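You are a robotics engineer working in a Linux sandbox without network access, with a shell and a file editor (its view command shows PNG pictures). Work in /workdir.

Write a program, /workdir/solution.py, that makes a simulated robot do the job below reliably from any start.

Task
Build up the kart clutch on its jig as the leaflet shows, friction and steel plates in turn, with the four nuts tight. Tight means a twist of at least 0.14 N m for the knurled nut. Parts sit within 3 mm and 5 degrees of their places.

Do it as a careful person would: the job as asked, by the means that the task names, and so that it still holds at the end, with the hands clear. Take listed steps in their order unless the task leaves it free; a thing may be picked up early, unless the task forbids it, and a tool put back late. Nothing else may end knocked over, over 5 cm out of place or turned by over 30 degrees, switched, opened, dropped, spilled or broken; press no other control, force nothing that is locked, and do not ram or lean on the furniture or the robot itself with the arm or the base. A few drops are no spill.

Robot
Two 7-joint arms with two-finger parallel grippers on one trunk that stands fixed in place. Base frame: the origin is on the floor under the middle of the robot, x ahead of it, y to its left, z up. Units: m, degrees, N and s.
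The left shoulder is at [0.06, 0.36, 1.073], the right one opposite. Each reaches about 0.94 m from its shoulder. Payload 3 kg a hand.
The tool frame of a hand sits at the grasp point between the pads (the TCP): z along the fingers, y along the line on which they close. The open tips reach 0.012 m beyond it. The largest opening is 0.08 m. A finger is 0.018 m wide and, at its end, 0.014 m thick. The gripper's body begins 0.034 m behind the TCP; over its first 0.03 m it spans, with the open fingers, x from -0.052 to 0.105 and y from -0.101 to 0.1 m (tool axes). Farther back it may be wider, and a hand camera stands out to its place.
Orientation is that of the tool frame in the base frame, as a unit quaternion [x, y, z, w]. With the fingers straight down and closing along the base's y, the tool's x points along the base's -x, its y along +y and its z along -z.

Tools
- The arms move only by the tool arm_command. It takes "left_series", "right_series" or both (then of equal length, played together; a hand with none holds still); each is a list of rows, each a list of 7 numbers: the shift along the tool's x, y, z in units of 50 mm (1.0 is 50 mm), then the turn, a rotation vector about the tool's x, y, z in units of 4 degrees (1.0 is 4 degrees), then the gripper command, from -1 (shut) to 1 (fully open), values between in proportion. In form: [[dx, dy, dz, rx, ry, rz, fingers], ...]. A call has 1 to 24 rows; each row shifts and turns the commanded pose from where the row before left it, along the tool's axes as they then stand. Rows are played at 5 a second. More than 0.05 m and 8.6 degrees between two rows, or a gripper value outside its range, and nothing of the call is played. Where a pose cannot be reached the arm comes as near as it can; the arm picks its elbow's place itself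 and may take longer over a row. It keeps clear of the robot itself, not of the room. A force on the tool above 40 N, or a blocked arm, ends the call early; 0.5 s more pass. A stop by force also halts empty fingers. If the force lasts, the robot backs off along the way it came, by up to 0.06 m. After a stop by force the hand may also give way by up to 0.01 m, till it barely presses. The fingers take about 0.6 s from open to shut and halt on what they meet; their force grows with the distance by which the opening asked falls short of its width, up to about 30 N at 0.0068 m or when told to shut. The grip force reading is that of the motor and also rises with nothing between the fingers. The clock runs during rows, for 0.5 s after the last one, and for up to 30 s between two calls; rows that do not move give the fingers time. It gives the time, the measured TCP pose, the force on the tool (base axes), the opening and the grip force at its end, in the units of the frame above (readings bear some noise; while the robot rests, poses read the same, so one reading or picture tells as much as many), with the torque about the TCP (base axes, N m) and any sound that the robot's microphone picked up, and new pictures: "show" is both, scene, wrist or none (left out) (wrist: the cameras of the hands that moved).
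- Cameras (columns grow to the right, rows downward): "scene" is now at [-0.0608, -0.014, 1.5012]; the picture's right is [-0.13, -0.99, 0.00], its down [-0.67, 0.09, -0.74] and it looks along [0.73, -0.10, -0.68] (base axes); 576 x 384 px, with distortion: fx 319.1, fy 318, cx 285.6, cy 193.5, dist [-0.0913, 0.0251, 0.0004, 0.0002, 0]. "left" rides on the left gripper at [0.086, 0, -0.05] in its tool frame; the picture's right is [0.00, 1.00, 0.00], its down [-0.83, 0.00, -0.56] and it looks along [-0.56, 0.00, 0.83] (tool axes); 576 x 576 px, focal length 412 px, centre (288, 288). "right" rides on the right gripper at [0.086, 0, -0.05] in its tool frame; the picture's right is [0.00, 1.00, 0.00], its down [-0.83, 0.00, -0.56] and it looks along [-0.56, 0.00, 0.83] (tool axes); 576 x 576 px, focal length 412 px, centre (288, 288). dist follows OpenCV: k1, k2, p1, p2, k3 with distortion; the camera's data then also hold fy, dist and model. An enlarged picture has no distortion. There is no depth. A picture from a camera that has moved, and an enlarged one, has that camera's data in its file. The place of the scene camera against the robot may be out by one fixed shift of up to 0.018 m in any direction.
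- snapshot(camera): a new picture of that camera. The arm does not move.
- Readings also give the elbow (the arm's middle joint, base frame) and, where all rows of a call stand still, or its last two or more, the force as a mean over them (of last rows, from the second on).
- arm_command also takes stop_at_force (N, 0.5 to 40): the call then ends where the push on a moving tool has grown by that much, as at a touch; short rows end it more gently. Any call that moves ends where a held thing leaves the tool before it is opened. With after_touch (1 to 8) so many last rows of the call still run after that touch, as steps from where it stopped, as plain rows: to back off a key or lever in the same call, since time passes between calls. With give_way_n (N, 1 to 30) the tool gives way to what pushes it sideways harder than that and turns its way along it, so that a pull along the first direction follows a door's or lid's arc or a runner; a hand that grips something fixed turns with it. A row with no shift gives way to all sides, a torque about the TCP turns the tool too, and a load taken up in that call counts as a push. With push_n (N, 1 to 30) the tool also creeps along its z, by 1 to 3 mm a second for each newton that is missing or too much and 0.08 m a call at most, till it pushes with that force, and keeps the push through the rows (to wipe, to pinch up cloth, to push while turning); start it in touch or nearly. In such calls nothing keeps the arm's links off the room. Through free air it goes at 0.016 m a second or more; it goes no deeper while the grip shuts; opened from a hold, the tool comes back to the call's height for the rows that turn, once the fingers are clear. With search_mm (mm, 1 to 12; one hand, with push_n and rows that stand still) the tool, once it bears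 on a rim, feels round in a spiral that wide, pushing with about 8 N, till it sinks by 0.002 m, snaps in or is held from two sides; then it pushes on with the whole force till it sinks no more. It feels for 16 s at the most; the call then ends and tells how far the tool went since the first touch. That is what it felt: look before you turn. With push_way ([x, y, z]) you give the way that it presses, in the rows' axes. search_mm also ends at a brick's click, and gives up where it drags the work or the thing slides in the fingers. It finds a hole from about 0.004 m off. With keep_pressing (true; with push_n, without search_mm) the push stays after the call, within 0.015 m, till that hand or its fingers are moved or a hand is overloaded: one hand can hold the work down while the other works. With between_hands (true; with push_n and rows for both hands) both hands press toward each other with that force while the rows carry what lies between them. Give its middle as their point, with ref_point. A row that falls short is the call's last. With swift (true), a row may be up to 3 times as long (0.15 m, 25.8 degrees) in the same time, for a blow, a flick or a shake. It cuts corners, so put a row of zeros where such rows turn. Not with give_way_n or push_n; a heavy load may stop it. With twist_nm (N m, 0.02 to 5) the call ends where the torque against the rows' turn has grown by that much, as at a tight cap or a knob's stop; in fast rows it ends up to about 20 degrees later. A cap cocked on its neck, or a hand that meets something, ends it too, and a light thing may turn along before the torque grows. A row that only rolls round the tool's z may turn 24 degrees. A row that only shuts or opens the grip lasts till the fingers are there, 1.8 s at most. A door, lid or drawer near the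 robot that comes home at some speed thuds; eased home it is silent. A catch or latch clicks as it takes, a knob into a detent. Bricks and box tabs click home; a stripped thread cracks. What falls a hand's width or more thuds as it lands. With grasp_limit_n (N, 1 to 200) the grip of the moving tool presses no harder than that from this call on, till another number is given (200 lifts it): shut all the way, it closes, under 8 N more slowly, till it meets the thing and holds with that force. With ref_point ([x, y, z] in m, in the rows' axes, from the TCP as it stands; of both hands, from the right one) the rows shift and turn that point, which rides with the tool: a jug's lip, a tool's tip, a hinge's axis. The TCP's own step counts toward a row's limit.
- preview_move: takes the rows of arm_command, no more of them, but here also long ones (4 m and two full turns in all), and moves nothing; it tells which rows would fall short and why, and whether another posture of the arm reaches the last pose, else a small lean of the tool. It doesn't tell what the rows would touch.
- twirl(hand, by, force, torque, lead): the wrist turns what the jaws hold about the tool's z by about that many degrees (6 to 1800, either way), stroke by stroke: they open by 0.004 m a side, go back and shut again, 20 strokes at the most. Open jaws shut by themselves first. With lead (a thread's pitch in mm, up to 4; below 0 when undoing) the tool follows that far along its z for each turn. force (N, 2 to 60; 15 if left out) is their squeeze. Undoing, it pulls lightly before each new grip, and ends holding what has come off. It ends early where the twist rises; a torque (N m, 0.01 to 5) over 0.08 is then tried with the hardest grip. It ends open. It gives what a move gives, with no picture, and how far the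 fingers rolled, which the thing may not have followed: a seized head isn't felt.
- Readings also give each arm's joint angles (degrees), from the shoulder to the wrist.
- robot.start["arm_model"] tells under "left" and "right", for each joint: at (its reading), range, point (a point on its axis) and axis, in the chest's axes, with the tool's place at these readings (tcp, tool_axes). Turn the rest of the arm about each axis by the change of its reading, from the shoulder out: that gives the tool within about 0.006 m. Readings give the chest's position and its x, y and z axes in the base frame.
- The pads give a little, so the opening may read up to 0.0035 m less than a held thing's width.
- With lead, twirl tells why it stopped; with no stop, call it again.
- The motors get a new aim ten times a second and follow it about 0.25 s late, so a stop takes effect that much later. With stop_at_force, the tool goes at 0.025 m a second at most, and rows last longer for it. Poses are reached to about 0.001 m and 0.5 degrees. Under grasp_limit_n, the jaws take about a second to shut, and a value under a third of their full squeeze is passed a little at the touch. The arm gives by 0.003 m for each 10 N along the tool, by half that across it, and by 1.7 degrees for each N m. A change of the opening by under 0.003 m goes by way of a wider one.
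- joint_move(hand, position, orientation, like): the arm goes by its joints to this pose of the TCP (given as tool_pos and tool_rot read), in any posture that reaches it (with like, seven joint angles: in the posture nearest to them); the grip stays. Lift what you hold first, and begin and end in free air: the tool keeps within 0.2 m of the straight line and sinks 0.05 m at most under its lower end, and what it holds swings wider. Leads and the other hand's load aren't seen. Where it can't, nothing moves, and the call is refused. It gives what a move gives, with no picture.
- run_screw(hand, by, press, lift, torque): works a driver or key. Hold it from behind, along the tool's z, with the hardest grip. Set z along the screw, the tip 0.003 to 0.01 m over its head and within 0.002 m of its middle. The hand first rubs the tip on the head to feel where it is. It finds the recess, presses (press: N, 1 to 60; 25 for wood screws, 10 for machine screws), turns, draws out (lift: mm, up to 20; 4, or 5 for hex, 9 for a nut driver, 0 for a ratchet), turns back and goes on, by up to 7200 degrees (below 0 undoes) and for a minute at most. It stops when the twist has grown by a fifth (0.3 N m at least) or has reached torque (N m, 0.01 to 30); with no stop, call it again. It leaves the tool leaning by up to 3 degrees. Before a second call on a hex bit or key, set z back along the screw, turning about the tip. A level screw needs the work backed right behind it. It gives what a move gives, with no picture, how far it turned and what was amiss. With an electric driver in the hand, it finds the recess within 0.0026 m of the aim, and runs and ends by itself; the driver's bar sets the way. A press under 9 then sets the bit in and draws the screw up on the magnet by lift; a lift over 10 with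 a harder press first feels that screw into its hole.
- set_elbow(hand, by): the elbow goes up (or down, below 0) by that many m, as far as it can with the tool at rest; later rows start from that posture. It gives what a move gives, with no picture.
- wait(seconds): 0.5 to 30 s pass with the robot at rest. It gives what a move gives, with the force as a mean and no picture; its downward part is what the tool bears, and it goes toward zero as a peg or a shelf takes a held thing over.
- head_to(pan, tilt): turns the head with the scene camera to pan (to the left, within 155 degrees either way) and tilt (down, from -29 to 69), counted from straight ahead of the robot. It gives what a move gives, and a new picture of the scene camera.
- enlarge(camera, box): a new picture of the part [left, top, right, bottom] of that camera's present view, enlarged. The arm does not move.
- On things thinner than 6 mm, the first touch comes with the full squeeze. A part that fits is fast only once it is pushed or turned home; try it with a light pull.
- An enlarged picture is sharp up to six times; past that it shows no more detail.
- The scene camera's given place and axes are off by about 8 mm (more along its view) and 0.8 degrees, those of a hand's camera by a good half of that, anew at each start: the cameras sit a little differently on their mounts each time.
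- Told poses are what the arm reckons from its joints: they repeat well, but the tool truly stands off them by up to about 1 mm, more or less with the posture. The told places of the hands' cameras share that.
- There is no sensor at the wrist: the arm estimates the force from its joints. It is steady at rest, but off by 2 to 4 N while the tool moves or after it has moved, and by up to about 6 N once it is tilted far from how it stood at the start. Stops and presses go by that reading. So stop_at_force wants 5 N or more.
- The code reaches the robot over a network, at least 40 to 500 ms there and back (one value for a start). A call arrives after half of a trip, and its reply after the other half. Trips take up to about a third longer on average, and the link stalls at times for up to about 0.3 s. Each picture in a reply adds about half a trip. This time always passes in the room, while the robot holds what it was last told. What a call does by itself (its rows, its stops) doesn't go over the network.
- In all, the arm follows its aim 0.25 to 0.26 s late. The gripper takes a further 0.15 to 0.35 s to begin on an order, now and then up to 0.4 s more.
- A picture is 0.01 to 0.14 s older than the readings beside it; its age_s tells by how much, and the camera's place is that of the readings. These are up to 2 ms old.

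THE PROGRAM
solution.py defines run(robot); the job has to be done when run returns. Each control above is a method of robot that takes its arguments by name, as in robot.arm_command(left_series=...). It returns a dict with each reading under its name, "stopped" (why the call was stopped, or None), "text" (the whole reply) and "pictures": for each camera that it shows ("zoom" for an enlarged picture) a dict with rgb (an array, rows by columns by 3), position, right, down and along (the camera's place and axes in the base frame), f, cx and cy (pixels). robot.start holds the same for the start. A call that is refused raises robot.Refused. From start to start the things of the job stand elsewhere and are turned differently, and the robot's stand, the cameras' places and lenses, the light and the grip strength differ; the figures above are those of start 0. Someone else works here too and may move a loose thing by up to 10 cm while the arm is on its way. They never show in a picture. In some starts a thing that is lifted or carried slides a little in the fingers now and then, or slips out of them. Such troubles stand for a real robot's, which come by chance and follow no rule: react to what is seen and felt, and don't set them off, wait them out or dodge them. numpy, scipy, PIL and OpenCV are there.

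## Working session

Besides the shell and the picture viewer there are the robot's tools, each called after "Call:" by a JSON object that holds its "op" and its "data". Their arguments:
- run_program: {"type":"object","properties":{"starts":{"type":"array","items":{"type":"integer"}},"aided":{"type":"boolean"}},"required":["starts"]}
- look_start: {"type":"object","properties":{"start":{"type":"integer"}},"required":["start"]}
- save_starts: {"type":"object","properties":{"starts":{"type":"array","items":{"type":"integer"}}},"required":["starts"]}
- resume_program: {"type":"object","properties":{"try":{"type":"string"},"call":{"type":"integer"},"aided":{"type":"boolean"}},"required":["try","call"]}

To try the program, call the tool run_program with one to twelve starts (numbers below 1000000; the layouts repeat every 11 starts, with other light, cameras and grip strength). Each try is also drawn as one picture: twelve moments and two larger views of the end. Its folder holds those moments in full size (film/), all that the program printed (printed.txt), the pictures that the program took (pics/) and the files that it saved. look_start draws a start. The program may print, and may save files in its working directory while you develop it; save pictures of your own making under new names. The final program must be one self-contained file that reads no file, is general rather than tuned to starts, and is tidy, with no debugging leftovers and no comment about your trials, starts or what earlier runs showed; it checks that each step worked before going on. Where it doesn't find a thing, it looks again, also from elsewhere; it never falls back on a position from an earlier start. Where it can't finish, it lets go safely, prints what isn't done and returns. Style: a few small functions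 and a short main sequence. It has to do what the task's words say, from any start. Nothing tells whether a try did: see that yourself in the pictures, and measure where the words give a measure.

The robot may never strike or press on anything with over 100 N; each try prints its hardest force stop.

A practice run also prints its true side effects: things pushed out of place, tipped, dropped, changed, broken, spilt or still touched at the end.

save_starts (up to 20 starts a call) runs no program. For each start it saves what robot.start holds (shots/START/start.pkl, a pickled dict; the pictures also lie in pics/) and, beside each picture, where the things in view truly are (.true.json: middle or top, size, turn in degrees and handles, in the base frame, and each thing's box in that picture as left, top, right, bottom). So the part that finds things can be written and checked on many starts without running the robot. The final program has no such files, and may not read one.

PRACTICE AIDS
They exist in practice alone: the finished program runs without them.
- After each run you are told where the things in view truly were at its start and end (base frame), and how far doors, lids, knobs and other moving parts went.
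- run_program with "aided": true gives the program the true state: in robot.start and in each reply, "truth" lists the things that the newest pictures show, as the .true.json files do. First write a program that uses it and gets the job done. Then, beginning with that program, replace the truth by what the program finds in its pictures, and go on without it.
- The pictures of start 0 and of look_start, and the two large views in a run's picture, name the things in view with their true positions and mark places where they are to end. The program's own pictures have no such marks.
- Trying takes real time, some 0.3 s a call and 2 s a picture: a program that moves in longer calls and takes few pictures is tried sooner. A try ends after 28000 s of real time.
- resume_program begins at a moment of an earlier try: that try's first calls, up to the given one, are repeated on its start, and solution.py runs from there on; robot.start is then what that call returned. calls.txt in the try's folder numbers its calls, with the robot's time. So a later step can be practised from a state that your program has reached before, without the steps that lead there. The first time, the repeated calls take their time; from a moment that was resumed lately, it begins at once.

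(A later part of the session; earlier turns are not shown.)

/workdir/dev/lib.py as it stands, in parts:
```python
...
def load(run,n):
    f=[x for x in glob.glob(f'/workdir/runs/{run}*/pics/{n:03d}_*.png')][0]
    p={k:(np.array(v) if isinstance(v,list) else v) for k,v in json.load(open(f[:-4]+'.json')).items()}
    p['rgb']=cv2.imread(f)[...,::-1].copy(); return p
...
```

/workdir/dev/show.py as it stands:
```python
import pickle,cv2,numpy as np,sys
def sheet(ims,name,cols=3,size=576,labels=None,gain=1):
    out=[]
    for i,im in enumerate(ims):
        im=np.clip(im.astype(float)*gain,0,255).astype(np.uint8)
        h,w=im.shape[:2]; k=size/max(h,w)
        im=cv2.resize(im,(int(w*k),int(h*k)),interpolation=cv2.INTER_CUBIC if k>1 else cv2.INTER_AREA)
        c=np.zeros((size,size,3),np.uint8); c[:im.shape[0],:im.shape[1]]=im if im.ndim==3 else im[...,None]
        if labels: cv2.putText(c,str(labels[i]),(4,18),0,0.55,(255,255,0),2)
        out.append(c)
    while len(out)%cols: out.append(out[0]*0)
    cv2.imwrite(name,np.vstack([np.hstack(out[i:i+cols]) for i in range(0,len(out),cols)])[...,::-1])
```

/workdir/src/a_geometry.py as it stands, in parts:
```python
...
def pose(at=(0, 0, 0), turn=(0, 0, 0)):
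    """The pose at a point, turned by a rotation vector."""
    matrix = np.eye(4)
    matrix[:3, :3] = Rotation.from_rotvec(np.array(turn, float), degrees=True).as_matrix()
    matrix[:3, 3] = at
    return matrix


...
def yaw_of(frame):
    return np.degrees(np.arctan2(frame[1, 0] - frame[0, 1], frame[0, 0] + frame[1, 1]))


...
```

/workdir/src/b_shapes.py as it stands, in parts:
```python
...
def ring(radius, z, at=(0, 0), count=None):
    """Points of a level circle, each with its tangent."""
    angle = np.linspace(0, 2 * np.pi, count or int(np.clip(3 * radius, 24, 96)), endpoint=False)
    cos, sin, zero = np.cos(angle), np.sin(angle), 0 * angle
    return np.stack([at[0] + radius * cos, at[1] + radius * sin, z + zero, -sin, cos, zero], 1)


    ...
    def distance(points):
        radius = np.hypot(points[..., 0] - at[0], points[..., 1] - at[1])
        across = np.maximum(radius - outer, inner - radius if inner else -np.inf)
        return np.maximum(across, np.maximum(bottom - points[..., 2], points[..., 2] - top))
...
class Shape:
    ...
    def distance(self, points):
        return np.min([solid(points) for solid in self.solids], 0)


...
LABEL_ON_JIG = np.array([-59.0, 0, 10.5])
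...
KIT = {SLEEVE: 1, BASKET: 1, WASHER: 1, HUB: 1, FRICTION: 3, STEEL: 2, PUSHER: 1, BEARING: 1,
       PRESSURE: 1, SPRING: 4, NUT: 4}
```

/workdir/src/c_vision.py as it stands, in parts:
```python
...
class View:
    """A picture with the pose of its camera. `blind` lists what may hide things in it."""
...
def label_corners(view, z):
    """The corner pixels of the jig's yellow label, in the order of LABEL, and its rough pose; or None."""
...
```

```bash
cd /workdir && cat src/e_bench.py src/f_handling.py
```

```text
# ---------------------------------------------------------------- the bench

BENCH_HEIGHT = 740.0  # a first guess, until the label has been measured
LABEL_VIEWS = {"right": [(0, 15, 230, 0), (-80, 0, 200, 0), (-10, 0, 150, 12), (0, -10, 300, 15), (70, 0, 200, -8),
                         (150, -10, 220, 0)],
               "left": [(-50, 10, 300, -15), (0, 20, 240, 0), (0, 0, 300, -12), (50, 10, 300, -15)]}
STATIONS = [[(-205, -300, 0, 0), (-205, 0, 0, 0), (-205, 300, 0, 0)],
            [(-120, 230, -20, -12), (-120, -60, 15, -12), (-120, -330, 0, -12)]]


class Bench:
    """The two arms and what is known of the things before them."""

    def __init__(self, robot):
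        self.left, self.right = Arm(robot, "left"), Arm(robot, "right")
        self.z, self.jig, self.label = BENCH_HEIGHT, None, None
        self.loose, self.built, self.stands, self.views = [], [], [], []

    def safe_height(self):
        """A height over the top of everything."""
        tops = [thing.pose[2, 3] + thing.shape.height for thing in self.loose + self.built]
        return max(tops + [self.z + HUB.height]) + 10

    def travel(self, arm, goal, below=TIP, **options):
        """Goes up, across and down to the goal. `below` is how far the hand or its load reaches under the TCP."""
        high, here = self.safe_height() + below, arm.pose
        if high > here[2, 3] + 3:
            arm.move(raised(here, high - here[2, 3]), 150)
        if high > goal[2, 3] + 3:
            arm.move(raised(goal, high - goal[2, 3]))
        arm.move(goal, 230 if goal[2, 3] > high - 3 else 120, **options)

    def park(self, arm):
        self.travel(arm, tool_pose((480, 480 * arm.sign, self.z + 300), 0), below=70)

    def find_label(self):
        for y in (-150, -400, 100):
            self.right.move(tool_pose((630, y, self.z + 260), 0))
            found = label_corners(self.right.look(), self.z + LABEL_ON_JIG[2])
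            if found:
                return found[1]
        raise Setback("the jig was not found")

    def calibrate(self, arm, doubt):
        """Finds how the arm's camera sits on its mount, from views of the label."""
        at, sightings = self.label[:3, 3], []
        for extra in (0, 60):
            for yaw, lean, distance, aside in LABEL_VIEWS[arm.side]:
                tool = arm.viewpoint(at, yaw, lean, distance + extra, aside)
                if tool is not None:
                    arm.move(tool, settle=2)
                    view = arm.look(at, 125)
                    found = label_corners(view, at[2])
                    sightings += [(view, found[0])] if found else []
            if len(sightings) >= len(LABEL_VIEWS[arm.side]) - 1:
                mount, label, misfit = solve_mount(sightings, self.label, doubt)
                note("calibration", arm.side, mount[:3, 3], turn_of(mount), label[:3, 3], yaw_of(label), misfit)
                if np.median(misfit) < 0.3:
                    arm.mount = mount
                    return label
        raise Setback(f"the {arm.side} camera could not be calibrated")

    def measure_jig(self):
        self.label = self.find_label()
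        self.label = self.calibrate(self.right, 30)
        guess, views = self.label @ pose(-LABEL_ON_JIG), []
        self.z = guess[2, 3]
        for yaw in (60, 0):
            self.right.move(tool_pose(carry(guess, (-10, 0, 110)), yaw), settle=2)
            views.append(self.right.look(carry(guess, (0, 0, 35)), 70))
        found = search(views[-1], JIG, guess, (4, 4, 0), 0.5)
        self.jig = refine(views, JIG, found, (9, 9, 0.3, 0, 0, 0.2))
        note("jig", self.jig.pose[:3, 3], yaw_of(self.jig.pose), self.jig.score, guess[:3, 3])
        if self.jig.score < 0.35:
            raise Setback("the jig's shaft was not found")

    def survey(self, stations=STATIONS[0]):
        """Looks over the bench and lists the loose parts and the stands that they lie on."""
        self.right.asked_gap, self.views = 80, []
        for x, y, yaw, lean in stations:
            self.travel(self.right, tool_pose((*self.jig.pose[:2, 3] + (x, y), self.z + 260), yaw, lean), settle=1)
            self.views.append(self.right.look(blind=self.built))
        self.loose = take_stock(self.views, self.z, self.jig, self.built)
        note("survey", len(self.loose) + len(self.built), [(t.shape.name[-6:], *t.pose[:2, 3].round().astype(int).tolist(), round(float(t.score), 2)) for t in self.loose])
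        for thing in self.loose:
            if thing.shape.stand and all(apart(thing.pose, stand.pose) > 20 for stand in self.stands):
                small = Thing(STAND, level((*thing.pose[:2, 3], self.z)))
                self.stands.append(rails_under(self.view_of(thing.pose), thing) if thing.shape.radius > 50 else small)

    def view_of(self, where):
        return min(self.views, key=lambda view: apart(view.camera, where))

    def find(self, shape):
        """The loose part of that kind nearest to the right arm. Looks again, from elsewhere, if none is known."""
        for stations in (None, *STATIONS):
            if stations:
                self.survey(stations)
            things = [thing for thing in self.loose if thing.shape is shape]
            if things:
                return min(things, key=lambda thing: np.linalg.norm(thing.pose[:2, 3] - self.right.shoulder[:2]))
        raise Missing(f"no {shape.name} was found")

    def free_places(self, thing):
        """Where a part could be set down, the nearest first: on empty rails if it is a plate, then on the bare bench."""
        shape, others = thing.shape, [other for other in self.loose if other is not thing]
        places = [raised(stand.pose, RAILS.height) for stand in self.stands if stand.shape is RAILS and shape.stand > 10]
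        spots = grid(span(280, 20), span(440, 20), [0]) + self.jig.pose[:3, 3]
        for spot_at in sorted(spots, key=lambda at: np.linalg.norm(at - thing.pose[:3, 3])):
            place = level(spot_at, yaw_of(thing.pose))
            circles = [(share * (shape.radius + 12), 0) for share in (0.3, 0.6, 0.8, 1)]
            if all(colour_share(self.view_of(place), "bench", spot_at, circle)[0] > 0.9 for circle in circles):
                places.append(place)
        return [place for place in places
                if np.linalg.norm(place[:2, 3] - self.right.shoulder[:2]) < 785
                and apart(place, self.jig.pose) > 140 + shape.radius / 2 and apart(place, thing.pose) > 20
                and all(apart(place, other.pose) > shape.radius + other.shape.radius + 18 for other in others)]


def take_stock(views, z, jig, built):
    """The loose parts that show in the views, as many of each kind as are still to be built in."""
    left = {shape: count - sum(thing.shape is shape for thing in built) for shape, count in KIT.items()}
    seen = [thing for shape in KIT if left[shape] for view in views for thing in spot(view, shape, z + shape.stand)]
    stock = []
    for thing in sorted(seen, key=lambda thing: -thing.score - 0.15 * (thing.shape.radius > 50)):
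        clash = any(apart(thing.pose, other.pose) < 0.8 * (thing.shape.radius + other.shape.radius) for other in stock)
        on_jig = np.abs(carry(inverse(jig.pose), thing.pose[:3, 3])[:2]).max() < 70
        if thing.score > 0.25 and left[thing.shape] and not clash and not on_jig:
            stock.append(thing)
            left[thing.shape] -= 1
    return stock


# ---------------------------------------------------------------- taking and placing

@dataclass
class Grip:
    """How a kind of part is held. Heights count from its underside."""
    width: float         # the opening of the fingers on it
    tip: float           # the height of the fingertips
    middle: float        # the height of the middle of the contact
    yaw: float = 0.0     # the tool's yaw against the part's
    at: tuple = (0, 0)   # where on the part, seen from above
    room: float = 12.0   # how much wider the fingers stand before they grip; below 0 for a grip from inside

    def tool(self, lean):
        """The tool's pose in the part's frame."""
        cos, sin, _ = heading(lean)
        rise = self.tip + TIP * cos + 9 * abs(sin)
        return level((*self.at, 0), self.yaw) @ tool_pose(((self.middle - rise) * sin / cos, 0, rise), 0, lean)


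GRIPS = {SLEEVE: Grip(24.2, 5, 12), BASKET: Grip(5.8, 27, 37, yaw=22.5, at=58.8 * heading(-67.5)[:2], room=15),
         WASHER: Grip(34.5, -1, 1.5), HUB: Grip(64.5, 25, 34, yaw=45), FRICTION: Grip(53, -2, 1.5, room=-11),
         STEEL: Grip(52, -2, 1, room=-13), PUSHER: Grip(8.6, 13, 17), BEARING: Grip(24.8, 1.5, 5),
         PRESSURE: Grip(33.4, 6.5, 12), SPRING: Grip(16, 14, 21, room=10), NUT: Grip(20.5, 2, 7, room=10)}
FAR_GRIPS = {HUB: [Grip(9.5, 25, 35, yaw=yaw, at=POSTS[0], room=10) for yaw in (15, 45, 75)],
             PRESSURE: [Grip(33.4, 6.5, 12, yaw=yaw) for yaw in range(0, 90, 15)]}
LEANS, FAR_LEANS = (0, 4, 7, 10, 14, 18), (0, 7, 14, 21, 28, 35, -14, -21, -28, -35, -42)


@dataclass
class Plan:
    """How a part is to be moved: with what grip, from which pose and to which."""
    arm: Arm
    thing: Thing
    grip: Grip
    lean: float
    start: np.ndarray
    end: np.ndarray
    merit: float


def clearance(points, things):
    near = [thing for thing in things
            if np.linalg.norm(points[:, :2] - thing.pose[:2, 3], axis=1).min() < thing.shape.radius + 10]
    return min([thing.distance(points).min() for thing in near], default=10.0)


def best_turn(bench, arm, thing, where, grip, lean):
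    """Of the poses at which the part looks the same, the one best gripped, with its merit; None if there is none."""
    hard = [other for other in bench.loose + bench.built + [bench.jig] if other is not thing]
    soft = [stand for stand in bench.stands if stand.shape is RAILS or apart(stand.pose, where) > 20]
    hand, options = hand_points(grip.width + max(grip.room, 0)), []
    for yaw in np.arange(0, 360, thing.shape.period or 15):
        turned = where @ level((0, 0, 0), yaw)
        tool = turned @ grip.tool(lean)
        points = carry(raised(tool, 2), hand)
        if arm.reaches(tool) and points[hand[:, 2] < -25, 2].min() > bench.z + 16:
            room = clearance(points, hard)
            comfort = min(arm.slack(tool), 20) / 6 - abs(arm.wrist_turn(tool) - 47 * arm.sign) / 120
            options += [(min(room, 6) + min(clearance(points, soft), 3) + comfort, turned)] if room > 1 else []
    return max(options, key=lambda option: option[0], default=None)


def make_plan(bench, arms, thing, start, end, grips, leans):
    """The best way of taking a part from one pose to another, or None."""
    plans = []
    for arm, grip, lean in itertools.product(arms, grips, leans):
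        take = best_turn(bench, arm, thing, start, grip, lean)
        put = take and best_turn(bench, arm, thing, end, grip, lean)
        if put:
            plans.append(Plan(arm, thing, grip, lean, take[1], put[1], take[0] + put[0] - abs(lean) / 5))
    return max(plans, key=lambda plan: plan.merit, default=None)


def close_up(arm, shape, where, margin, blind=()):
    return arm.look(carry(where, (0, 0, shape.height / 2)), 2.3 * shape.radius + shape.height / 2 + margin, blind)


def holds(plan):
    return abs(plan.arm.gap - plan.grip.width) < 2.5


def pick(bench, plan):
    """Takes a last look at the part and grips it. Returns its pose in the tool frame."""
    arm, shape, grip = plan.arm, plan.thing.shape, plan.grip
    note("PICK", shape.name, arm.side, "lean", plan.lean, "merit", plan.merit, "yaws", *[round(yaw_of(w @ grip.tool(0) @ DOWN)) for w in (plan.start, plan.end)])
    over_top = shape.height - grip.tip
    tallest = max(thing.shape.height for thing in bench.loose)
    arm.asked_gap = min(2 * shape.radius + 25, 80)
    bench.travel(arm, raised(plan.start @ grip.tool(plan.lean), max(over_top + 30, tallest - grip.tip + 8)), settle=2)
    view = close_up(arm, shape, plan.start, 16, bench.built)
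    found = locate(view, shape, plan.start, 6)
    keep(view, [found]); note("hover", desc(found), found.pose[:3, 3] - plan.start[:3, 3], truth(arm, shape))
    if found.score < 0.42:
        raise Setback(f"the {shape.name} is not where it was")
    plan.start = level(found.pose[:3, 3], yaw_of(plan.start) + wrap(yaw_of(found.pose) - yaw_of(plan.start), shape.period or 360))
    tool = plan.start @ grip.tool(plan.lean)
    arm.asked_gap = grip.width + grip.room
    arm.line_up(raised(tool, over_top + 3))
    arm.feel(tool)
    if arm.pose[2, 3] > tool[2, 3] + 3:
        raise Setback(f"the fingers met something beside the {shape.name}")
    arm.set_gap(0 if grip.room > 0 else 80)
    note("shut", arm.gap, arm.reading("gripper_force"), arm.pose[:3, 3] - tool[:3, 3], arm.force)
    if not holds(plan):
        arm.set_gap(grip.width + grip.room)
        raise Setback(f"the fingers missed the {shape.name}")
    bench.loose.remove(plan.thing)
    held = inverse(arm.pose) @ plan.start
    held[1, 3] = inverse(grip.tool(plan.lean))[1, 3]
    return held


def look_in_hand(plan, held):
    """How the part now sits in the fingers, where it may have slid or tipped."""
    arm, shape, guess = plan.arm, plan.thing.shape, plan.arm.pose @ held
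    if not holds(plan):
        raise Setback(f"the {shape.name} slipped out of the fingers")
    view, fits = close_up(arm, shape, guess, 14), []
    for tip in (0, -4, 4, -9, 9):
        prior = nudged(guess, np.r_[0, 0, 0, tip * arm.pose[:3, 1]])
        found = search(view, shape, prior, (0.6, 0.6, 8), 0.3)
        fits.append(refine([view], shape, found, (0.4, 0.4, 2.5, 1.5, 1.5, 2 * bool(shape.period)), prior, 0.6))
        if fits[0].score > 0.5:
            break
    seen = max(fits, key=lambda fit: fit.score + 0.05 * (fit is fits[0]))
    keep(view, [seen]); note("in hand", desc(seen), seen.pose[:3, 3] - guess[:3, 3], turn_of(seen.pose @ inverse(guess)), truth(arm, shape))
    if seen.score < 0.35 or tilt_of(seen.pose @ inverse(guess)) > 6:
        raise Setback(f"the {shape.name} sits badly in the fingers")
    return inverse(arm.pose) @ seen.pose


def bring_over(bench, plan, held, where):
    tool = where @ inverse(held)
    bench.travel(plan.arm, raised(tool, bench.safe_height() - where[2, 3]), tool[2, 3] - where[2, 3], settle=2)


def lower(bench, plan, held, entry, slack):
    """Carries the part over and lowers it to within `slack` of the end pose. `entry` is where it must be in line."""
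    arm = plan.arm
    for attempt in range(3):
        bring_over(bench, plan, held, plan.end)
        held = look_in_hand(plan, held)
        tool = plan.end @ inverse(held)
        arm.line_up(raised(tool, entry + 2))
        arm.feel(raised(tool, -0.5))
        note("lowered", arm.pose[:3, 3] - tool[:3, 3], arm.force)
        if arm.pose[2, 3] > tool[2, 3] + slack and attempt:
            arm.play([arm.pose] * 4, push_n=8, search_mm=3, push_way=(-arm.pose[2, :3]).tolist())
            arm.feel(raised(arm.pose, tool[2, 3] - 0.5 - arm.pose[2, 3]))
            note("searched", arm.pose[:3, 3] - tool[:3, 3], arm.force)
        if arm.pose[2, 3] < tool[2, 3] + slack and holds(plan):
            return held
    raise Setback(f"the {plan.thing.shape.name} did not go into its place")


def let_go(plan, gap=None):
    plan.arm.set_gap(gap or plan.grip.width + plan.grip.room)
    plan.arm.move(raised(plan.arm.pose, 45), 120)
    plan.arm.set_gap(80)


def transfer(bench, plan, entry, slack):
    """Takes the part and lowers it to the plan's end, still held. If that fails, it is put back where it lay."""
    held = pick(bench, plan)
    try:
        return lower(bench, plan, held, entry, slack)
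    except Setback:
        if holds(plan):
            bring_over(bench, plan, held, plan.start)
            plan.arm.feel(raised(plan.start @ inverse(held), -2))
            let_go(plan)
        raise


def bring_nearer(bench, thing, end, leans):
    """Moves a part that the right hand cannot build in from where it lies to a place from where it can."""
    shape, grip = thing.shape, GRIPS[thing.shape]
    for place in bench.free_places(thing)[:30]:
        if make_plan(bench, [bench.right], thing, place, end, [grip], leans):
            plan = make_plan(bench, [bench.left, bench.right], thing, thing.pose, place, FAR_GRIPS.get(shape, [grip]), FAR_LEANS)
            if plan:
                break
    else:
        raise Setback(f"the {shape.name} is out of reach")
    if plan.arm is bench.left:
        bench.park(bench.right)
    try:
        transfer(bench, plan, 3, 3)
        let_go(plan)
        bench.loose.append(Thing(shape, plan.end))
    finally:
        if plan.arm is bench.left:
            bench.park(bench.left)
    return bench.loose[-1]
```

```bash
cd /workdir && cat src/g_nuts.py src/h_main.py dev/head.py dev/mk.sh dev/plans.py dev/lib.py dev/ks.py
```

```text
# ---------------------------------------------------------------- the nuts

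PITCH = 1.0           # of the studs' thread
THREAD = 6.0          # how far a nut runs down it
NUT_GAP = 25.5        # an opening that frees a nut and still passes its neighbours
TIGHT = 0.14          # N m


def stroke_range(arm, axis, lean):
    """The yaws between which the hand can turn a nut without leaving its reach; None if there are none."""
    def reaches(yaw):
        return arm.reaches(level(axis, yaw) @ GRIPS[NUT].tool(lean))

    ahead = arm.azimuth(axis)
    ends = [list(itertools.takewhile(reaches, ahead + np.arange(0, limit, 2 * np.sign(limit)))) for limit in (-98, 194)]
    return (ends[0][-1], ends[1][-1]) if ends[0] else None


def nut_lean(arm, axis):
    """The least lean that gives the hand a good stroke on this stud."""
    for lean in (0, 10, 12, 15, 18):
        stroke = stroke_range(arm, axis, lean)
        if stroke and stroke[1] - stroke[0] > 105:
            return lean
    raise Missing("a stud is out of reach")


def screw_down(plan, held):
    """Turns a nut that sits on its stud, stroke by stroke, until it resists and the pads slide round it."""
    arm, axis = plan.arm, (plan.arm.pose @ held)[:3, 3]
    low, high = stroke_range(arm, axis - (0, 0, THREAD), plan.lean)
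    per_row, turned, resisted = (18 if plan.lean else 24), 0.0, 0.0

    def tool(yaw, turned):
        return level(axis - (0, 0, min(turned / 360 * PITCH, THREAD)), yaw) @ plan.grip.tool(plan.lean)

    def yaw_now():
        return arm.wrist_turn(arm.pose) + arm.azimuth(axis) - 47 * arm.sign

    def arc(start, end, step):
        """Poses round the stud; going forward, they follow the nut down."""
        yaws = np.linspace(start, end, int(np.ceil(abs(end - start) / step)) + 1)
        return [tool(yaw, turned + max(start - yaw, 0)) for yaw in yaws]

    def resists():
        arm.set_gap(0)
        stops = [arm.play(arc(yaw_now(), yaw_now() - 15, 5), twist_nm=TIGHT) for _ in range(3)]
        note("test", round(turned), stops, arm.gap)
        return sum(stops) >= 2

    while resisted < 150:
        if turned > 360 * (THREAD / PITCH + 5):
            raise Missing("a nut does not get tight")
        tight = turned > 360 * (THREAD / PITCH - 0.5) and (resisted or resists())
        start = yaw_now()
        poses = arc(start, min(low, start - 5), per_row)
        arm.play([poses[0], *poses, poses[-1]], [0] * len(poses) + [NUT_GAP], swift=True)
        turned += start - yaw_now()
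        resisted += (start - yaw_now()) * bool(tight)
        note("stroke", round(turned), arm.pose[:3, 3] - tool(yaw_now(), turned)[:3, 3], arm.force, arm.gap)
        if resisted < 150:
            arm.play([arm.pose] + arc(yaw_now(), high, 22)[1:], swift=True)


# ---------------------------------------------------------------- the job

@dataclass
class Step:
    """A part and its place on the jig. Heights are those of its underside over the bench."""
    shape: Shape
    seat: float
    entry: float           # where it has to be in line
    release: float = 0.0   # where the hand stops lowering it, if that is not its seat
    at: tuple = (0, 0)


STEPS = [Step(SLEEVE, 22, 54), Step(BASKET, 22, 54), Step(WASHER, 40, 54), Step(HUB, 43, 54),
         *(Step(shape, seat, 69, 63.5) for shape, seat in zip([FRICTION, STEEL] * 3, (46.9, 50.2, 52.5, 55.7, 58.1))),
         Step(PUSHER, 52.8, 61), Step(BEARING, 65, 73), Step(PRESSURE, 61.4, 88),
         *(Step(SPRING, 66.4, 88, at=POSTS[k]) for k in (0, 3, 1, 2)),
         *(Step(NUT, 93.8, 103, 93.8 + THREAD, at=POSTS[k]) for k in (0, 2, 3, 1))]


def seat_of(bench, step):
    """Where the part belongs: friction plates go by the basket, all that comes after the hub by the hub."""
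    guide = BASKET if step.shape is FRICTION else HUB
    base = next((thing.pose for thing in bench.built if thing.shape is guide), bench.jig.pose)
    yaw = yaw_of(bench.jig.pose) + wrap(yaw_of(base) - yaw_of(bench.jig.pose), guide.period)
    return level((*base[:2, 3], bench.z), yaw) @ level((*step.at, step.seat))


def check_seat(bench, step):
    """Looks at the clutch, follows up how basket and hub have turned, and returns the part as found at its place."""
    shape, seat, arm = step.shape, seat_of(bench, step), bench.right
    view = arm.look(carry(bench.jig.pose, (0, 0, max(step.seat, 45))), 140)
    fingers = view.blind
    view.blind = fingers + bench.built + [bench.jig]
    tries = [refine([view], shape, start, (0.5, 0.5, 2, 1.5, 1.5, 3 * bool(shape.period)), raised(seat, start[2, 3] - seat[2, 3]))
             for start in (seat, search(view, shape, raised(seat, 12), (0.8, 0.8, 14), 0.4))]
    found = max(tries, key=lambda thing: thing.score + 0.08 * (thing is tries[0]))
    note("seat", desc(found), found.pose[:3, 3] - seat[:3, 3], [round(float(t.score), 2) for t in tries], truth(arm, shape))
    for thing in bench.built:
        if thing.shape in (BASKET, HUB):
            view.blind = fingers + [other for other in bench.built + [found] if other is not thing]
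            again = refine([view], thing.shape, thing.pose, (0.4, 0.4, 0.05, 0.1, 0.1, 2), start=1.5)
            note("  again", desc(again), again.pose[:3, 3] - thing.pose[:3, 3])
            thing.pose = again.pose if again.score > 0.3 else thing.pose
    view.blind = fingers + bench.built + [bench.jig]
    keep(view, [found])
    return found


def is_seated(bench, step, found):
    return found.score > 0.35 and abs(found.pose[2, 3] - bench.z - step.seat) < 1.5 and tilt_of(found.pose) < 2.5


def fit(bench, step):
    """Fetches one part and builds it in."""
    shape, arm, seat = step.shape, bench.right, seat_of(bench, step)
    release = step.release or step.seat
    end, leans = raised(seat, release - step.seat), [nut_lean(arm, seat[:3, 3])] if shape is NUT else LEANS
    thing = bench.find(shape)
    plan = make_plan(bench, [arm], thing, thing.pose, end, [GRIPS[shape]], leans)
    if not plan:
        thing = bring_nearer(bench, thing, end, leans)
        plan = make_plan(bench, [arm], thing, thing.pose, end, [GRIPS[shape]], leans)
    held = transfer(bench, plan, step.entry - release, 1.2 if shape is NUT else 4.5)
    if shape is NUT:
        screw_down(plan, held)
    let_go(plan, NUT_GAP if shape is NUT else None)
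    found = check_seat(bench, step)
    if not is_seated(bench, step, found):
        raise Missing(f"the {shape.name} is not seated")
    bench.built.append(found)


def fit_patiently(bench, step):
    for tries_left in range(5, -1, -1):
        try:
            return fit(bench, step)
        except Setback as trouble:
            if isinstance(trouble, Missing) or not tries_left:
                raise
            print(f"{trouble}; looking again")
            note("SETBACK")
            bench.survey()


def run(robot):
    robot = Counted(robot)
    bench = Bench(robot)
    try:
        bench.park(bench.left)
        bench.measure_jig()
        bench.park(bench.right)
        bench.calibrate(bench.left, 1.0)
        bench.park(bench.left)
        for step in STEPS:
            fit_patiently(bench, step)
            checkpoint(bench, str(len(bench.built)))
        print("The clutch is built up and its four nuts are tight.")
    except Setback as trouble:
        print(f"Stopped, as {trouble}. Not done:", ", ".join(step.shape.name for step in STEPS[len(bench.built):]))
    bench.park(bench.right)


import pickle, time, base64
np.set_printoptions(precision=2, suppress=True, linewidth=200)
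T0=time.time(); CALLS=[0]; KEPT=[0]; CLOCK=[0]; TRUTH=[None]
def note(*a):
    print(f'[{CALLS[0]} {CLOCK[0]:.0f}s w{time.time()-T0:.0f}]',*[round(float(x),2) if isinstance(x,(float,np.floating)) else x for x in a], flush=True)
def desc(t): return f'{t.shape.name} {t.pose[:3,3].round(2)} yaw {yaw_of(t.pose):.1f} tilt {tilt_of(t.pose):.1f} q {t.score:.2f}'
def truth(arm,shape):
    t=TRUTH[0]
    if not t: return ''
    t=t['things'] if isinstance(t,dict) else t
    c=[x for x in t if x['name']==shape.name]
    if not c: return 'T?'
    x=min(c,key=lambda x:np.linalg.norm(np.array(x['centre'])*1000-arm.pose[:3,3]))
    return f"T{[round(v*1000) for v in x['centre'][:2]+x['foot_top_z']]} y{x['yaw']} t{x['tilt']}"
def keep(view,things):
    im=np.clip(view.rgb*1.3,0,255).astype(np.uint8)
    for t in things:
        e=edges_in_view(view,t.shape,t.pose)
        for u in view.project(carry(t.pose,e[:,:3])):
            if np.abs(u).max()<2000: cv2.circle(im,tuple(int(round(x)) for x in u*16),16,(255,0,255),-1,cv2.LINE_AA,4)
    KEPT[0]+=1
    cv2.imwrite(f'k{CALLS[0]:04d}_{KEPT[0]:03d}.jpg',im[...,::-1])
    pickle.dump(dict(told=view.told,camera=view.camera,rgb=view.rgb,f=view.focal,centre=view.centre,things=[pack(t) for t in things],
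                     blind=[pack(t) for t in view.blind[1:]],tool=view.blind[0].pose if view.blind else None,gap=LASTGAP[0]),open(f'k{CALLS[0]:04d}_{KEPT[0]:03d}.pkl','wb'))
LASTGAP=[None]
class Counted:
    def __init__(s,r): s._r=r; s.start=r.start; s.Refused=r.Refused
    def __getattr__(s,n):
        f=getattr(s._r,n)
        def g(**k):
            CALLS[0]+=1
            r=f(**k)
            CLOCK[0]=r.get('clock',CLOCK[0]); TRUTH[0]=r.get('truth') or TRUTH[0]
            if 'right_grip_width' in r: LASTGAP[0]=(r['left_grip_width']*1000,r['right_grip_width']*1000)
            t=r.get('text','')
            for w in ('out of reach','thud','crack','click','posture'):
                if w in t: note('TEXT',n,t[max(0,t.index(w)-100):t.index(w)+100].replace('\n',' | ')); break
            return r
        return g
def pack(t): return (t.shape.name,t.pose,t.score)
def unpack(p):
    return Thing([v for v in globals().values() if isinstance(v,Shape) and v.name==p[0]][0],p[1],p[2])
def freeze(v):
    if isinstance(v,Thing): return ('Thing',pack(v))
    if isinstance(v,View): return ('View',dict(told=v.told,camera=v.camera,png=cv2.imencode('.jpg',v.rgb)[1],f=v.focal,centre=v.centre))
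    if isinstance(v,list): return [freeze(x) for x in v]
    return v
def thaw(v):
    if isinstance(v,tuple) and len(v)==2 and isinstance(v[0],str) and v[0]=='Thing': return unpack(v[1])
    if isinstance(v,tuple) and len(v)==2 and isinstance(v[0],str) and v[0]=='View': return review(dict(v[1],rgb=cv2.imdecode(v[1]['png'],1)))
    if isinstance(v,list): return [thaw(x) for x in v]
    return v
def checkpoint(b,name,**extra):
    st=dict(calls=CALLS[0],extra=extra,bench={k:freeze(v) for k,v in vars(b).items() if k not in('left','right','robot')},
            arms={s:{k:freeze(v) for k,v in vars(getattr(b,s)).items() if k not in('robot','reply')} for s in('left','right')})
    pickle.dump(st,open(f'ck_{name}.pkl','wb')); note('CK',name)
def restore(robot,cls):
    st=pickle.loads(base64.b64decode(STATE)); CALLS[0]=st['calls']
    b=cls.__new__(cls); vars(b).update({k:thaw(v) for k,v in st['bench'].items()}); b.robot=robot
    for s in('left','right'):
        a=Arm.__new__(Arm); vars(a).update({k:thaw(v) for k,v in st['arms'][s].items()}); a.robot=robot; a.reply=robot.start; setattr(b,s,a)
    return b,st['extra']
def review(d):
    t=d['told']
    return View(dict(right=t[:3,0],down=t[:3,1],along=t[:3,2],position=t[:3,3]/1000,rgb=d['rgb'],f=d['f'],cx=d['centre'][0]+.5,cy=d['centre'][1]+.5),inverse(t)@d['camera'])
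#!/bin/bash
# usage: mk.sh tail.py [checkpoint.pkl]
cd /workdir; cat src/*.py dev/head.py "$1" > solution.py
if [ -n "$2" ]; then echo "STATE='$(base64 -w0 $2)'" >> solution.py; python3 -c "import pickle;print('resume at call',pickle.load(open('$2','rb'))['calls'])"; fi
python3 -m py_compile solution.py && date
# offline check that each part of each layout has a plan
exec(open('/workdir/dev/lib.py').read())
class R: pass
byname={s.name:s for s in KIT}
for s in map(int,sys.argv[1:]):
    r=R(); r.start=pickle.load(open(f'/workdir/shots/{s}/start.pkl','rb')); b=Bench(r); b.z=740; b.jig=Thing(JIG,level((835,-170,740)))
    b.views=[View(r.start['pictures']['right'])]
    for c in ('scene','right','left'):
        for t in json.load(open(f'/workdir/shots/{s}/pics/000_{c}.true.json'))['things']:
            if t['name'] in byname:
                sh=byname[t['name']]; p=level((*np.array(t['centre'][:2])*1000,740+sh.stand),t['yaw'])
                if all(apart(p,o.pose)>5 for o in b.loose):
                    b.loose.append(Thing(sh,p))
                    if sh.stand: b.stands.append(Thing(RAILS,level((*p[:2,3],740),t['yaw'])) if sh.radius>50 else Thing(STAND,level((*p[:2,3],740))))
    b.free_places0=b.free_places
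    out=[]; t0=time.time()
    for step in STEPS:
        shape=step.shape; seat=seat_of(b,step); end=raised(seat,(step.release or step.seat)-step.seat)
        leans=[nut_lean(b.right,seat[:3,3])] if shape is NUT else LEANS
        ts=[t for t in b.loose if t.shape is shape]
        if ts:
            th=b.find(shape); p=make_plan(b,[b.right],th,th.pose,end,[GRIPS[shape]],leans); txt=''
            if not p:
                txt='NONE'
                for k,place in enumerate(b.free_places(th)[:30]):
                    p=make_plan(b,[b.right],th,place,end,[GRIPS[shape]],leans)
                    q=p and make_plan(b,[b.left,b.right],th,th.pose,place,FAR_GRIPS.get(shape,[GRIPS[shape]]),FAR_LEANS)
                    if q: txt=f'<{k}{q.arm.side[0]}{q.lean}/{q.merit:.0f}>'; break
            out.append(f"{shape.name.split()[-1 if shape.name[-2:]!='te' else 0][:4]}{txt}"+(f'{p.lean}/{p.merit:.0f}' if p else '')); b.loose.remove(th)
        b.built.append(Thing(shape,seat))
    print(s,' '.join(out),round(time.time()-t0),flush=True)
import glob, json, pickle, os, sys, time
sys.path.insert(0,'/workdir/dev')
from show import sheet
exec(''.join(open(f).read() for f in sorted(glob.glob('/workdir/src/*.py'))+['/workdir/dev/head.py']))
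def load(run,n):
    f=[x for x in glob.glob(f'/workdir/runs/{run}*/pics/{n:03d}_*.png')][0]
    p={k:(np.array(v) if isinstance(v,list) else v) for k,v in json.load(open(f[:-4]+'.json')).items()}
    p['rgb']=cv2.imread(f)[...,::-1].copy(); return p
def kept(f):
    d=pickle.load(open(f,'rb')); v=review(d)
    side=0 if (inverse(d['tool'])@d['told'])[0,3]>0 and d.get('side')=='left' else 1
    v.blind=[Thing(Shape('fingers',0,0,[],[block(*b) for b in hand_boxes(d['gap'][side])[4:]]),d['tool'])]+[unpack(p) for p in d['blind']]
    return v,[unpack(p) for p in d['things']]
def draw(view,things,gain=1.3,k=1):
    im=np.clip(view.rgb*gain,0,255).astype(np.uint8)
    if k!=1: im=cv2.resize(im,None,fx=k,fy=k,interpolation=cv2.INTER_CUBIC)
    for t in things:
        e=edges_in_view(view,t.shape,t.pose)
        for u in view.project(carry(t.pose,e[:,:3])):
            if np.abs(u).max()<2000: cv2.circle(im,tuple(int(round(x)) for x in ((u+.5)*k-.5)*16),12,(255,0,255),-1,cv2.LINE_AA,4)
    return im
import sys,glob,cv2
sys.path.insert(0,'/workdir/dev')
from show import sheet
run=sys.argv[1]; lo=int(sys.argv[2]) if len(sys.argv)>2 else 0; hi=int(sys.argv[3]) if len(sys.argv)>3 else 99999
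size=int(sys.argv[4]) if len(sys.argv)>4 else 480
fs=[f for f in sorted(glob.glob(f'/workdir/runs/{run}*/k*.jpg')) if lo<=int(f.split('/')[-1][1:5])<=hi]
print(len(fs))
sheet([cv2.imread(f)[...,::-1] for f in fs],'/workdir/tmp/a.png',min(len(fs),1920//size),size,[f.split('/')[-1] for f in fs])
```

View /workdir/start0/pics/000_scene.png

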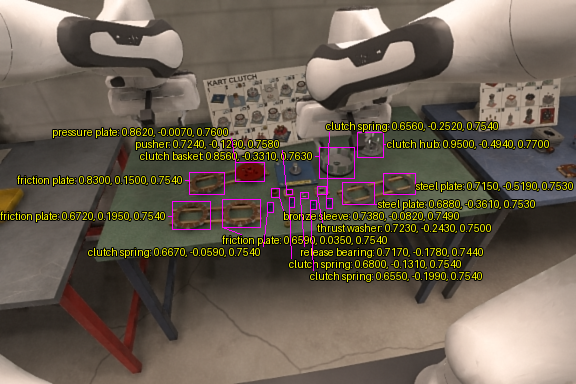

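```bash
cd /workdir && python3 - <<'E'
import json,numpy as np
for s in range(11):
    seen=[]
    for c in ('scene','right','left'):
        for t in json.load(open(f'shots/{s}/pics/000_{c}.true.json'))['things']:
            p=np.array(t['centre'][:2])*1000
            if all(np.linalg.norm(p-q)>5 or n!=t['name'] for n,q in seen): seen.append((t['name'],p))
    print(s,'; '.join(f"{n.replace('clutch ','').replace(' plate','')} {p[0]:.0f},{p[1]:.0f}" for n,p in sorted(seen,key=lambda x:x[0])))
E
ls runs; ls runs/018_start0 | head -30
```

```text
0 bronze sleeve 738,-82; basket 856,-331; hub 950,-494; spring 667,-59; spring 680,-131; spring 655,-199; spring 656,-252; friction 659,35; friction 672,195; friction 830,150; pressure 862,-7; pusher 724,-129; release bearing 717,-178; steel 688,-361; steel 715,-519; thrust washer 723,-243
1 bronze sleeve 756,-87; basket 870,-350; hub 865,-579; spring 724,-42; spring 670,-117; spring 710,-86; spring 651,-158; friction 689,57; friction 654,213; friction 845,188; pressure 851,28; pusher 723,-135; release bearing 743,-225; steel 683,-403; steel 706,-562; thrust washer 732,-291
2 bronze sleeve 731,-71; basket 853,-342; hub 913,-534; spring 672,-80; spring 746,-14; spring 657,-187; spring 749,-173; friction 652,37; friction 669,196; friction 839,177; pressure 859,19; pusher 713,-122; release bearing 710,-176; steel 662,-356; steel 681,-515; thrust washer 720,-240
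3 bronze sleeve 862,-79; basket 856,-327; hub 860,-580; spring 717,-173; spring 665,-127; spring 655,-216; spring 678,-168; friction 679,44; friction 653,202; friction 820,239; pressure 843,80; pusher 718,-107; release bearing 788,-74; steel 647,-386; steel 655,-545; thrust washer 723,-244
4 bronze sleeve 727,-73; basket 847,-317; hub 832,-515; spring 677,-80; spring 671,-152; spring 651,-190; spring 658,-253; friction 722,57; friction 697,215; friction 881,205; pressure 879,45; pusher 735,-133; release bearing 713,-185; steel 664,-374; steel 671,-534; thrust washer 720,-240
5 bronze sleeve 708,-49; basket 856,-360; hub 817,-551; spring 652,-32; spring 662,-120; spring 752,-74; spring 725,-372; friction 677,73; friction 683,233; friction 833,134; pressure 862,-23; pusher 716,-120; release bearing 739,-185; steel 639,-390; steel 639,-550; thrust washer 727,-249
6 bronze sleeve 749,-43; basket 864,-356; hub 839,-536; spring 681,-87; spring 680,-133; spring 781,-91; spring 675,-247; friction 644,44; friction 655,204; friction 843,177; pressure 842,17; pusher 725,-129; release bearing 728,-238; steel 637,-357; steel 640,-517; thrust washer 735,-310
7 bronze sleeve 747,-79; basket 889,-363; hub 878,-526; spring 679,-70; spring 675,-130; spring 663,-200; spring 667,-271; friction 656,51; friction 669,211; friction 827,142; pressure 844,-17; pusher 724,-141; release bearing 747,-194; steel 660,-415; steel 722,-563; thrust washer 720,-292
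8 bronze sleeve 722,-87; basket 835,-337; hub 832,-507; spring 672,-107; spring 661,-150; spring 671,-208; spring 700,-308; friction 665,14; friction 657,174; friction 828,167; pressure 822,7; pusher 735,-135; release bearing 709,-183; steel 677,-424; steel 676,-584; thrust washer 718,-250
9 bronze sleeve 755,-89; basket 811,-394; hub 819,-534; spring 653,-101; spring 791,-267; spring 671,-168; spring 651,-270; friction 670,19; friction 665,179; friction 826,167; pressure 861,10; pusher 725,-142; release bearing 751,-192; steel 651,-384; steel 643,-544; thrust washer 724,-259
10 bronze sleeve 754,-91; basket 856,-385; hub 881,-560; spring 697,-96; spring 677,-155; spring 782,-294; spring 669,-235; friction 658,23; friction 659,183; friction 826,158; pressure 821,-2; pusher 721,-140; release bearing 725,-188; steel 646,-351; steel 675,-508; thrust washer 720,-240
002_start1
003_start0
004_start0
005_start0
006_start0
007_start0
008_start0
009_start3
009_start4
010_start0
011_start0
012_start0
013_start0
014_start0
015_start0
016_start0
017_start0
018_start0
calls.txt
film
film.png
pics
printed.txt
solution.py
```

```bash
cd /workdir && python3 - <<'E'
s=open('dev/plans.py').read()
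s=s.replace("byname={s.name:s for s in KIT}","""byname={s.name:s for s in KIT}
def colour_share(view,colour,at,circle):
    p=at+ring(*circle,count=12)[:,:3]
    ok=(p[:,0]>570)&(p[:,0]<1000)&(p[:,1]>-660)&(p[:,1]<320)
    for t in b.loose+b.stands+[b.jig]:
        ok&=t.distance(p+(0,0,t.pose[2,3]-740+1))>0
    return [ok.mean()]""")
open('dev/plans.py','w').write(s)
E
python3 dev/plans.py 0 3 7 10; cat shots/3/pics/000_right.true.json | head -60
```

```text
0 slee7/23 bask0/24 wash7/21 hub<0r-35/13>7/21 fric7/20 stee7/20 fric18/15 stee7/20 fric<0l7/22>7/20 push4/21 bear7/22 pres<0l-35/13>7/23 spri14/21 spri10/21 spri4/23 spri0/24 7
3 sleeNONE7/23 bask0/24 wash7/21 hub18/19 fric7/20 stee7/20 fric18/18 stee7/20 fric<0l0/24>7/20 push4/21 bear14/13 pres<0l21/20>7/23 spri14/21 spri10/21 spri4/23 spri4/23 16
7 slee7/23 bask0/24 wash7/21 hub18/16 fric7/20 stee7/20 fric18/14 stee7/20 fric<0l7/22>7/20 push4/21 bearNONE4/22 pres<0r28/17>7/23 spri14/21 spri10/21 spri4/23 spri0/24 21
10 slee7/22 bask0/24 wash7/21 hub<0r-14/19>7/21 fric7/20 stee7/20 fric14/18 stee7/20 fric<0l7/23>7/20 push4/21 bear18/15 pres18/18 spri14/21 spri10/21 spri4/23 spri0/24 6
{"time_s": 0.0, "things": [{"name": "bronze sleeve", "centre": [0.862, -0.079, 0.749], "size": [0.025, 0.025, 0.018], "yaw": -98.0, "tilt": 0, "foot_top_z": [0.74, 0.758], "box": [399, 382, 423, 407]}, {"name": "clutch basket", "centre": [0.856, -0.327, 0.763], "size": [0.126, 0.126, 0.047], "yaw": -121.0, "tilt": 0, "foot_top_z": [0.74, 0.787], "box": [138, 344, 256, 450]}, {"name": "thrust washer", "centre": [0.723, -0.244, 0.75], "size": [0.036, 0.036, 0.003], "yaw": -79.0, "tilt": 0, "foot_top_z": [0.749, 0.752], "box": [248, 284, 285, 315]}, {"name": "clutch hub", "centre": [0.86, -0.58, 0.77], "size": [0.108, 0.108, 0.06], "yaw":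 -75.0, "tilt": 0, "foot_top_z": [0.74, 0.8], "box": [0, 359, 40, 426]}, {"name": "friction plate", "centre": [0.679, 0.044, 0.754], "size": [0.12, 0.12, 0.004], "yaw": -81.0, "tilt": 0, "foot_top_z": [0.752, 0.755], "box": [509, 211, 576, 315]}, {"name": "steel plate", "centre": [0.647, -0.386, 0.753], "size": [0.108, 0.108, 0.002], "yaw": -87.0, "tilt": 0, "foot_top_z": [0.752, 0.754], "box": [39, 171, 166, 283]}, {"name": "friction plate", "centre": [0.653, 0.202, 0.754], "size": [0.12, 0.12, 0.004], "yaw": -81.0, "tilt": 0, "foot_top_z": [0.752, 0.755]}, {"name": "steel plate", "centre": [0.655, -0.545, 0.753], "size": [0.108, 0.108, 0.002], "yaw": -87.0, "tilt": 0, "foot_top_z": [0.752, 0.754]}, {"name": "friction plate", "centre": [0.82, 0.239, 0.754], "size": [0.12, 0.12, 0.004], "yaw": -82.0, "tilt": 0, "foot_top_z": [0.752, 0.755]}, {"name": "pusher", "centre": [0.718, -0.107, 0.758], "size": [0.022, 0.022, 0.02], "yaw": -86.0, "tilt": 0, "foot_top_z": [0.748, 0.768], "box": [397, 290, 421, 310]}, {"name": "release bearing", "centre": [0.788, -0.074, 0.744], "size": [0.026, 0.026, 0.008], "yaw": -59.0, "tilt": 0, "foot_top_z": [0.74, 0.748], "box": [412, 334, 438, 356]}, {"name": "pressure plate", "centre": [0.843, 0.08, 0.76], "size": [0.108, 0.108, 0.016], "yaw": -82.0, "tilt": 0, "foot_top_z": [0.752, 0.768], "box": [504, 350, 576, 419]}, {"name": "clutch spring", "centre": [0.717, -0.173, 0.754], "size": [0.017, 0.017, 0.028], "yaw": -101.0, "tilt": 0, "foot_top_z": [0.74, 0.768], "box": [330, 282, 350, 312]}, {"name": "clutch spring", "centre": [0.665, -0.127, 0.754], "size": [0.017, 0.017, 0.028], "yaw": -75.0, "tilt": 0, "foot_top_z": [0.74, 0.768], "box": [382, 234, 407, 265]}, {"name": "clutch spring", "centre": [0.655, -0.216, 0.754], "size": [0.017, 0.017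, 0.028], "yaw": -81.0, "tilt": 0, "foot_top_z": [0.74, 0.768], "box": [286, 225, 306, 256]}, {"name": "clutch spring", "centre": [0.678, -0.168, 0.754], "size": [0.017, 0.017, 0.028], "yaw": -109.0, "tilt": 0, "foot_top_z": [0.74, 0.768], "box": [337, 247, 359, 278]}]}
```

```bash
cd /workdir && grep -h "jig" runs/009*/printed.txt runs/002*/printed.txt | head; cat > tmp/j.py <<'E'
exec(open('/workdir/dev/lib.py').read())
ims=[]
for s in range(11):
    st=pickle.load(open(f'/workdir/shots/{s}/start.pkl','rb'))
    out=[]
    for c in ('right','left','scene'):
        v=View(st['pictures'][c]); f=label_corners(v,750.5)
        if f: 
            j=f[1]@pose(-LABEL_ON_JIG); out.append((c,j[:2,3].round(),round(yaw_of(j))))
    print(s,out)
    ims.append(st['pictures']['right']['rgb'])
sheet(ims,'/workdir/tmp/a.png',4,480,[str(i) for i in range(11)])
E
python3 tmp/j.py
```

```text
jig [ 834.17 -169.68  738.9 ] -0.19 0.63 [ 834.32 -169.91  739.  ]
jig [ 834.53 -170.21  739.72] -0.14 0.68 [ 834.45 -170.28  739.82]
0 [('right', array([ 825., -177.]), 0)]
1 [('right', array([ 839., -168.]), 0)]
2 [('right', array([ 828., -163.]), 0)]
3 [('right', array([ 835., -169.]), 0)]
4 [('right', array([ 841., -166.]), 0)]
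5 [('right', array([ 840., -168.]), 0)]
6 [('right', array([ 836., -173.]), 0)]
7 [('right', array([ 831., -176.]), 0)]
8 [('right', array([ 834., -172.]), 0), ('left', array([ 831., -168.]), 0)]
9 [('right', array([ 837., -174.]), 0)]
10 [('right', array([ 834., -168.]), 0)]grep: runs/002*/printed.txt: No such file or directory
```

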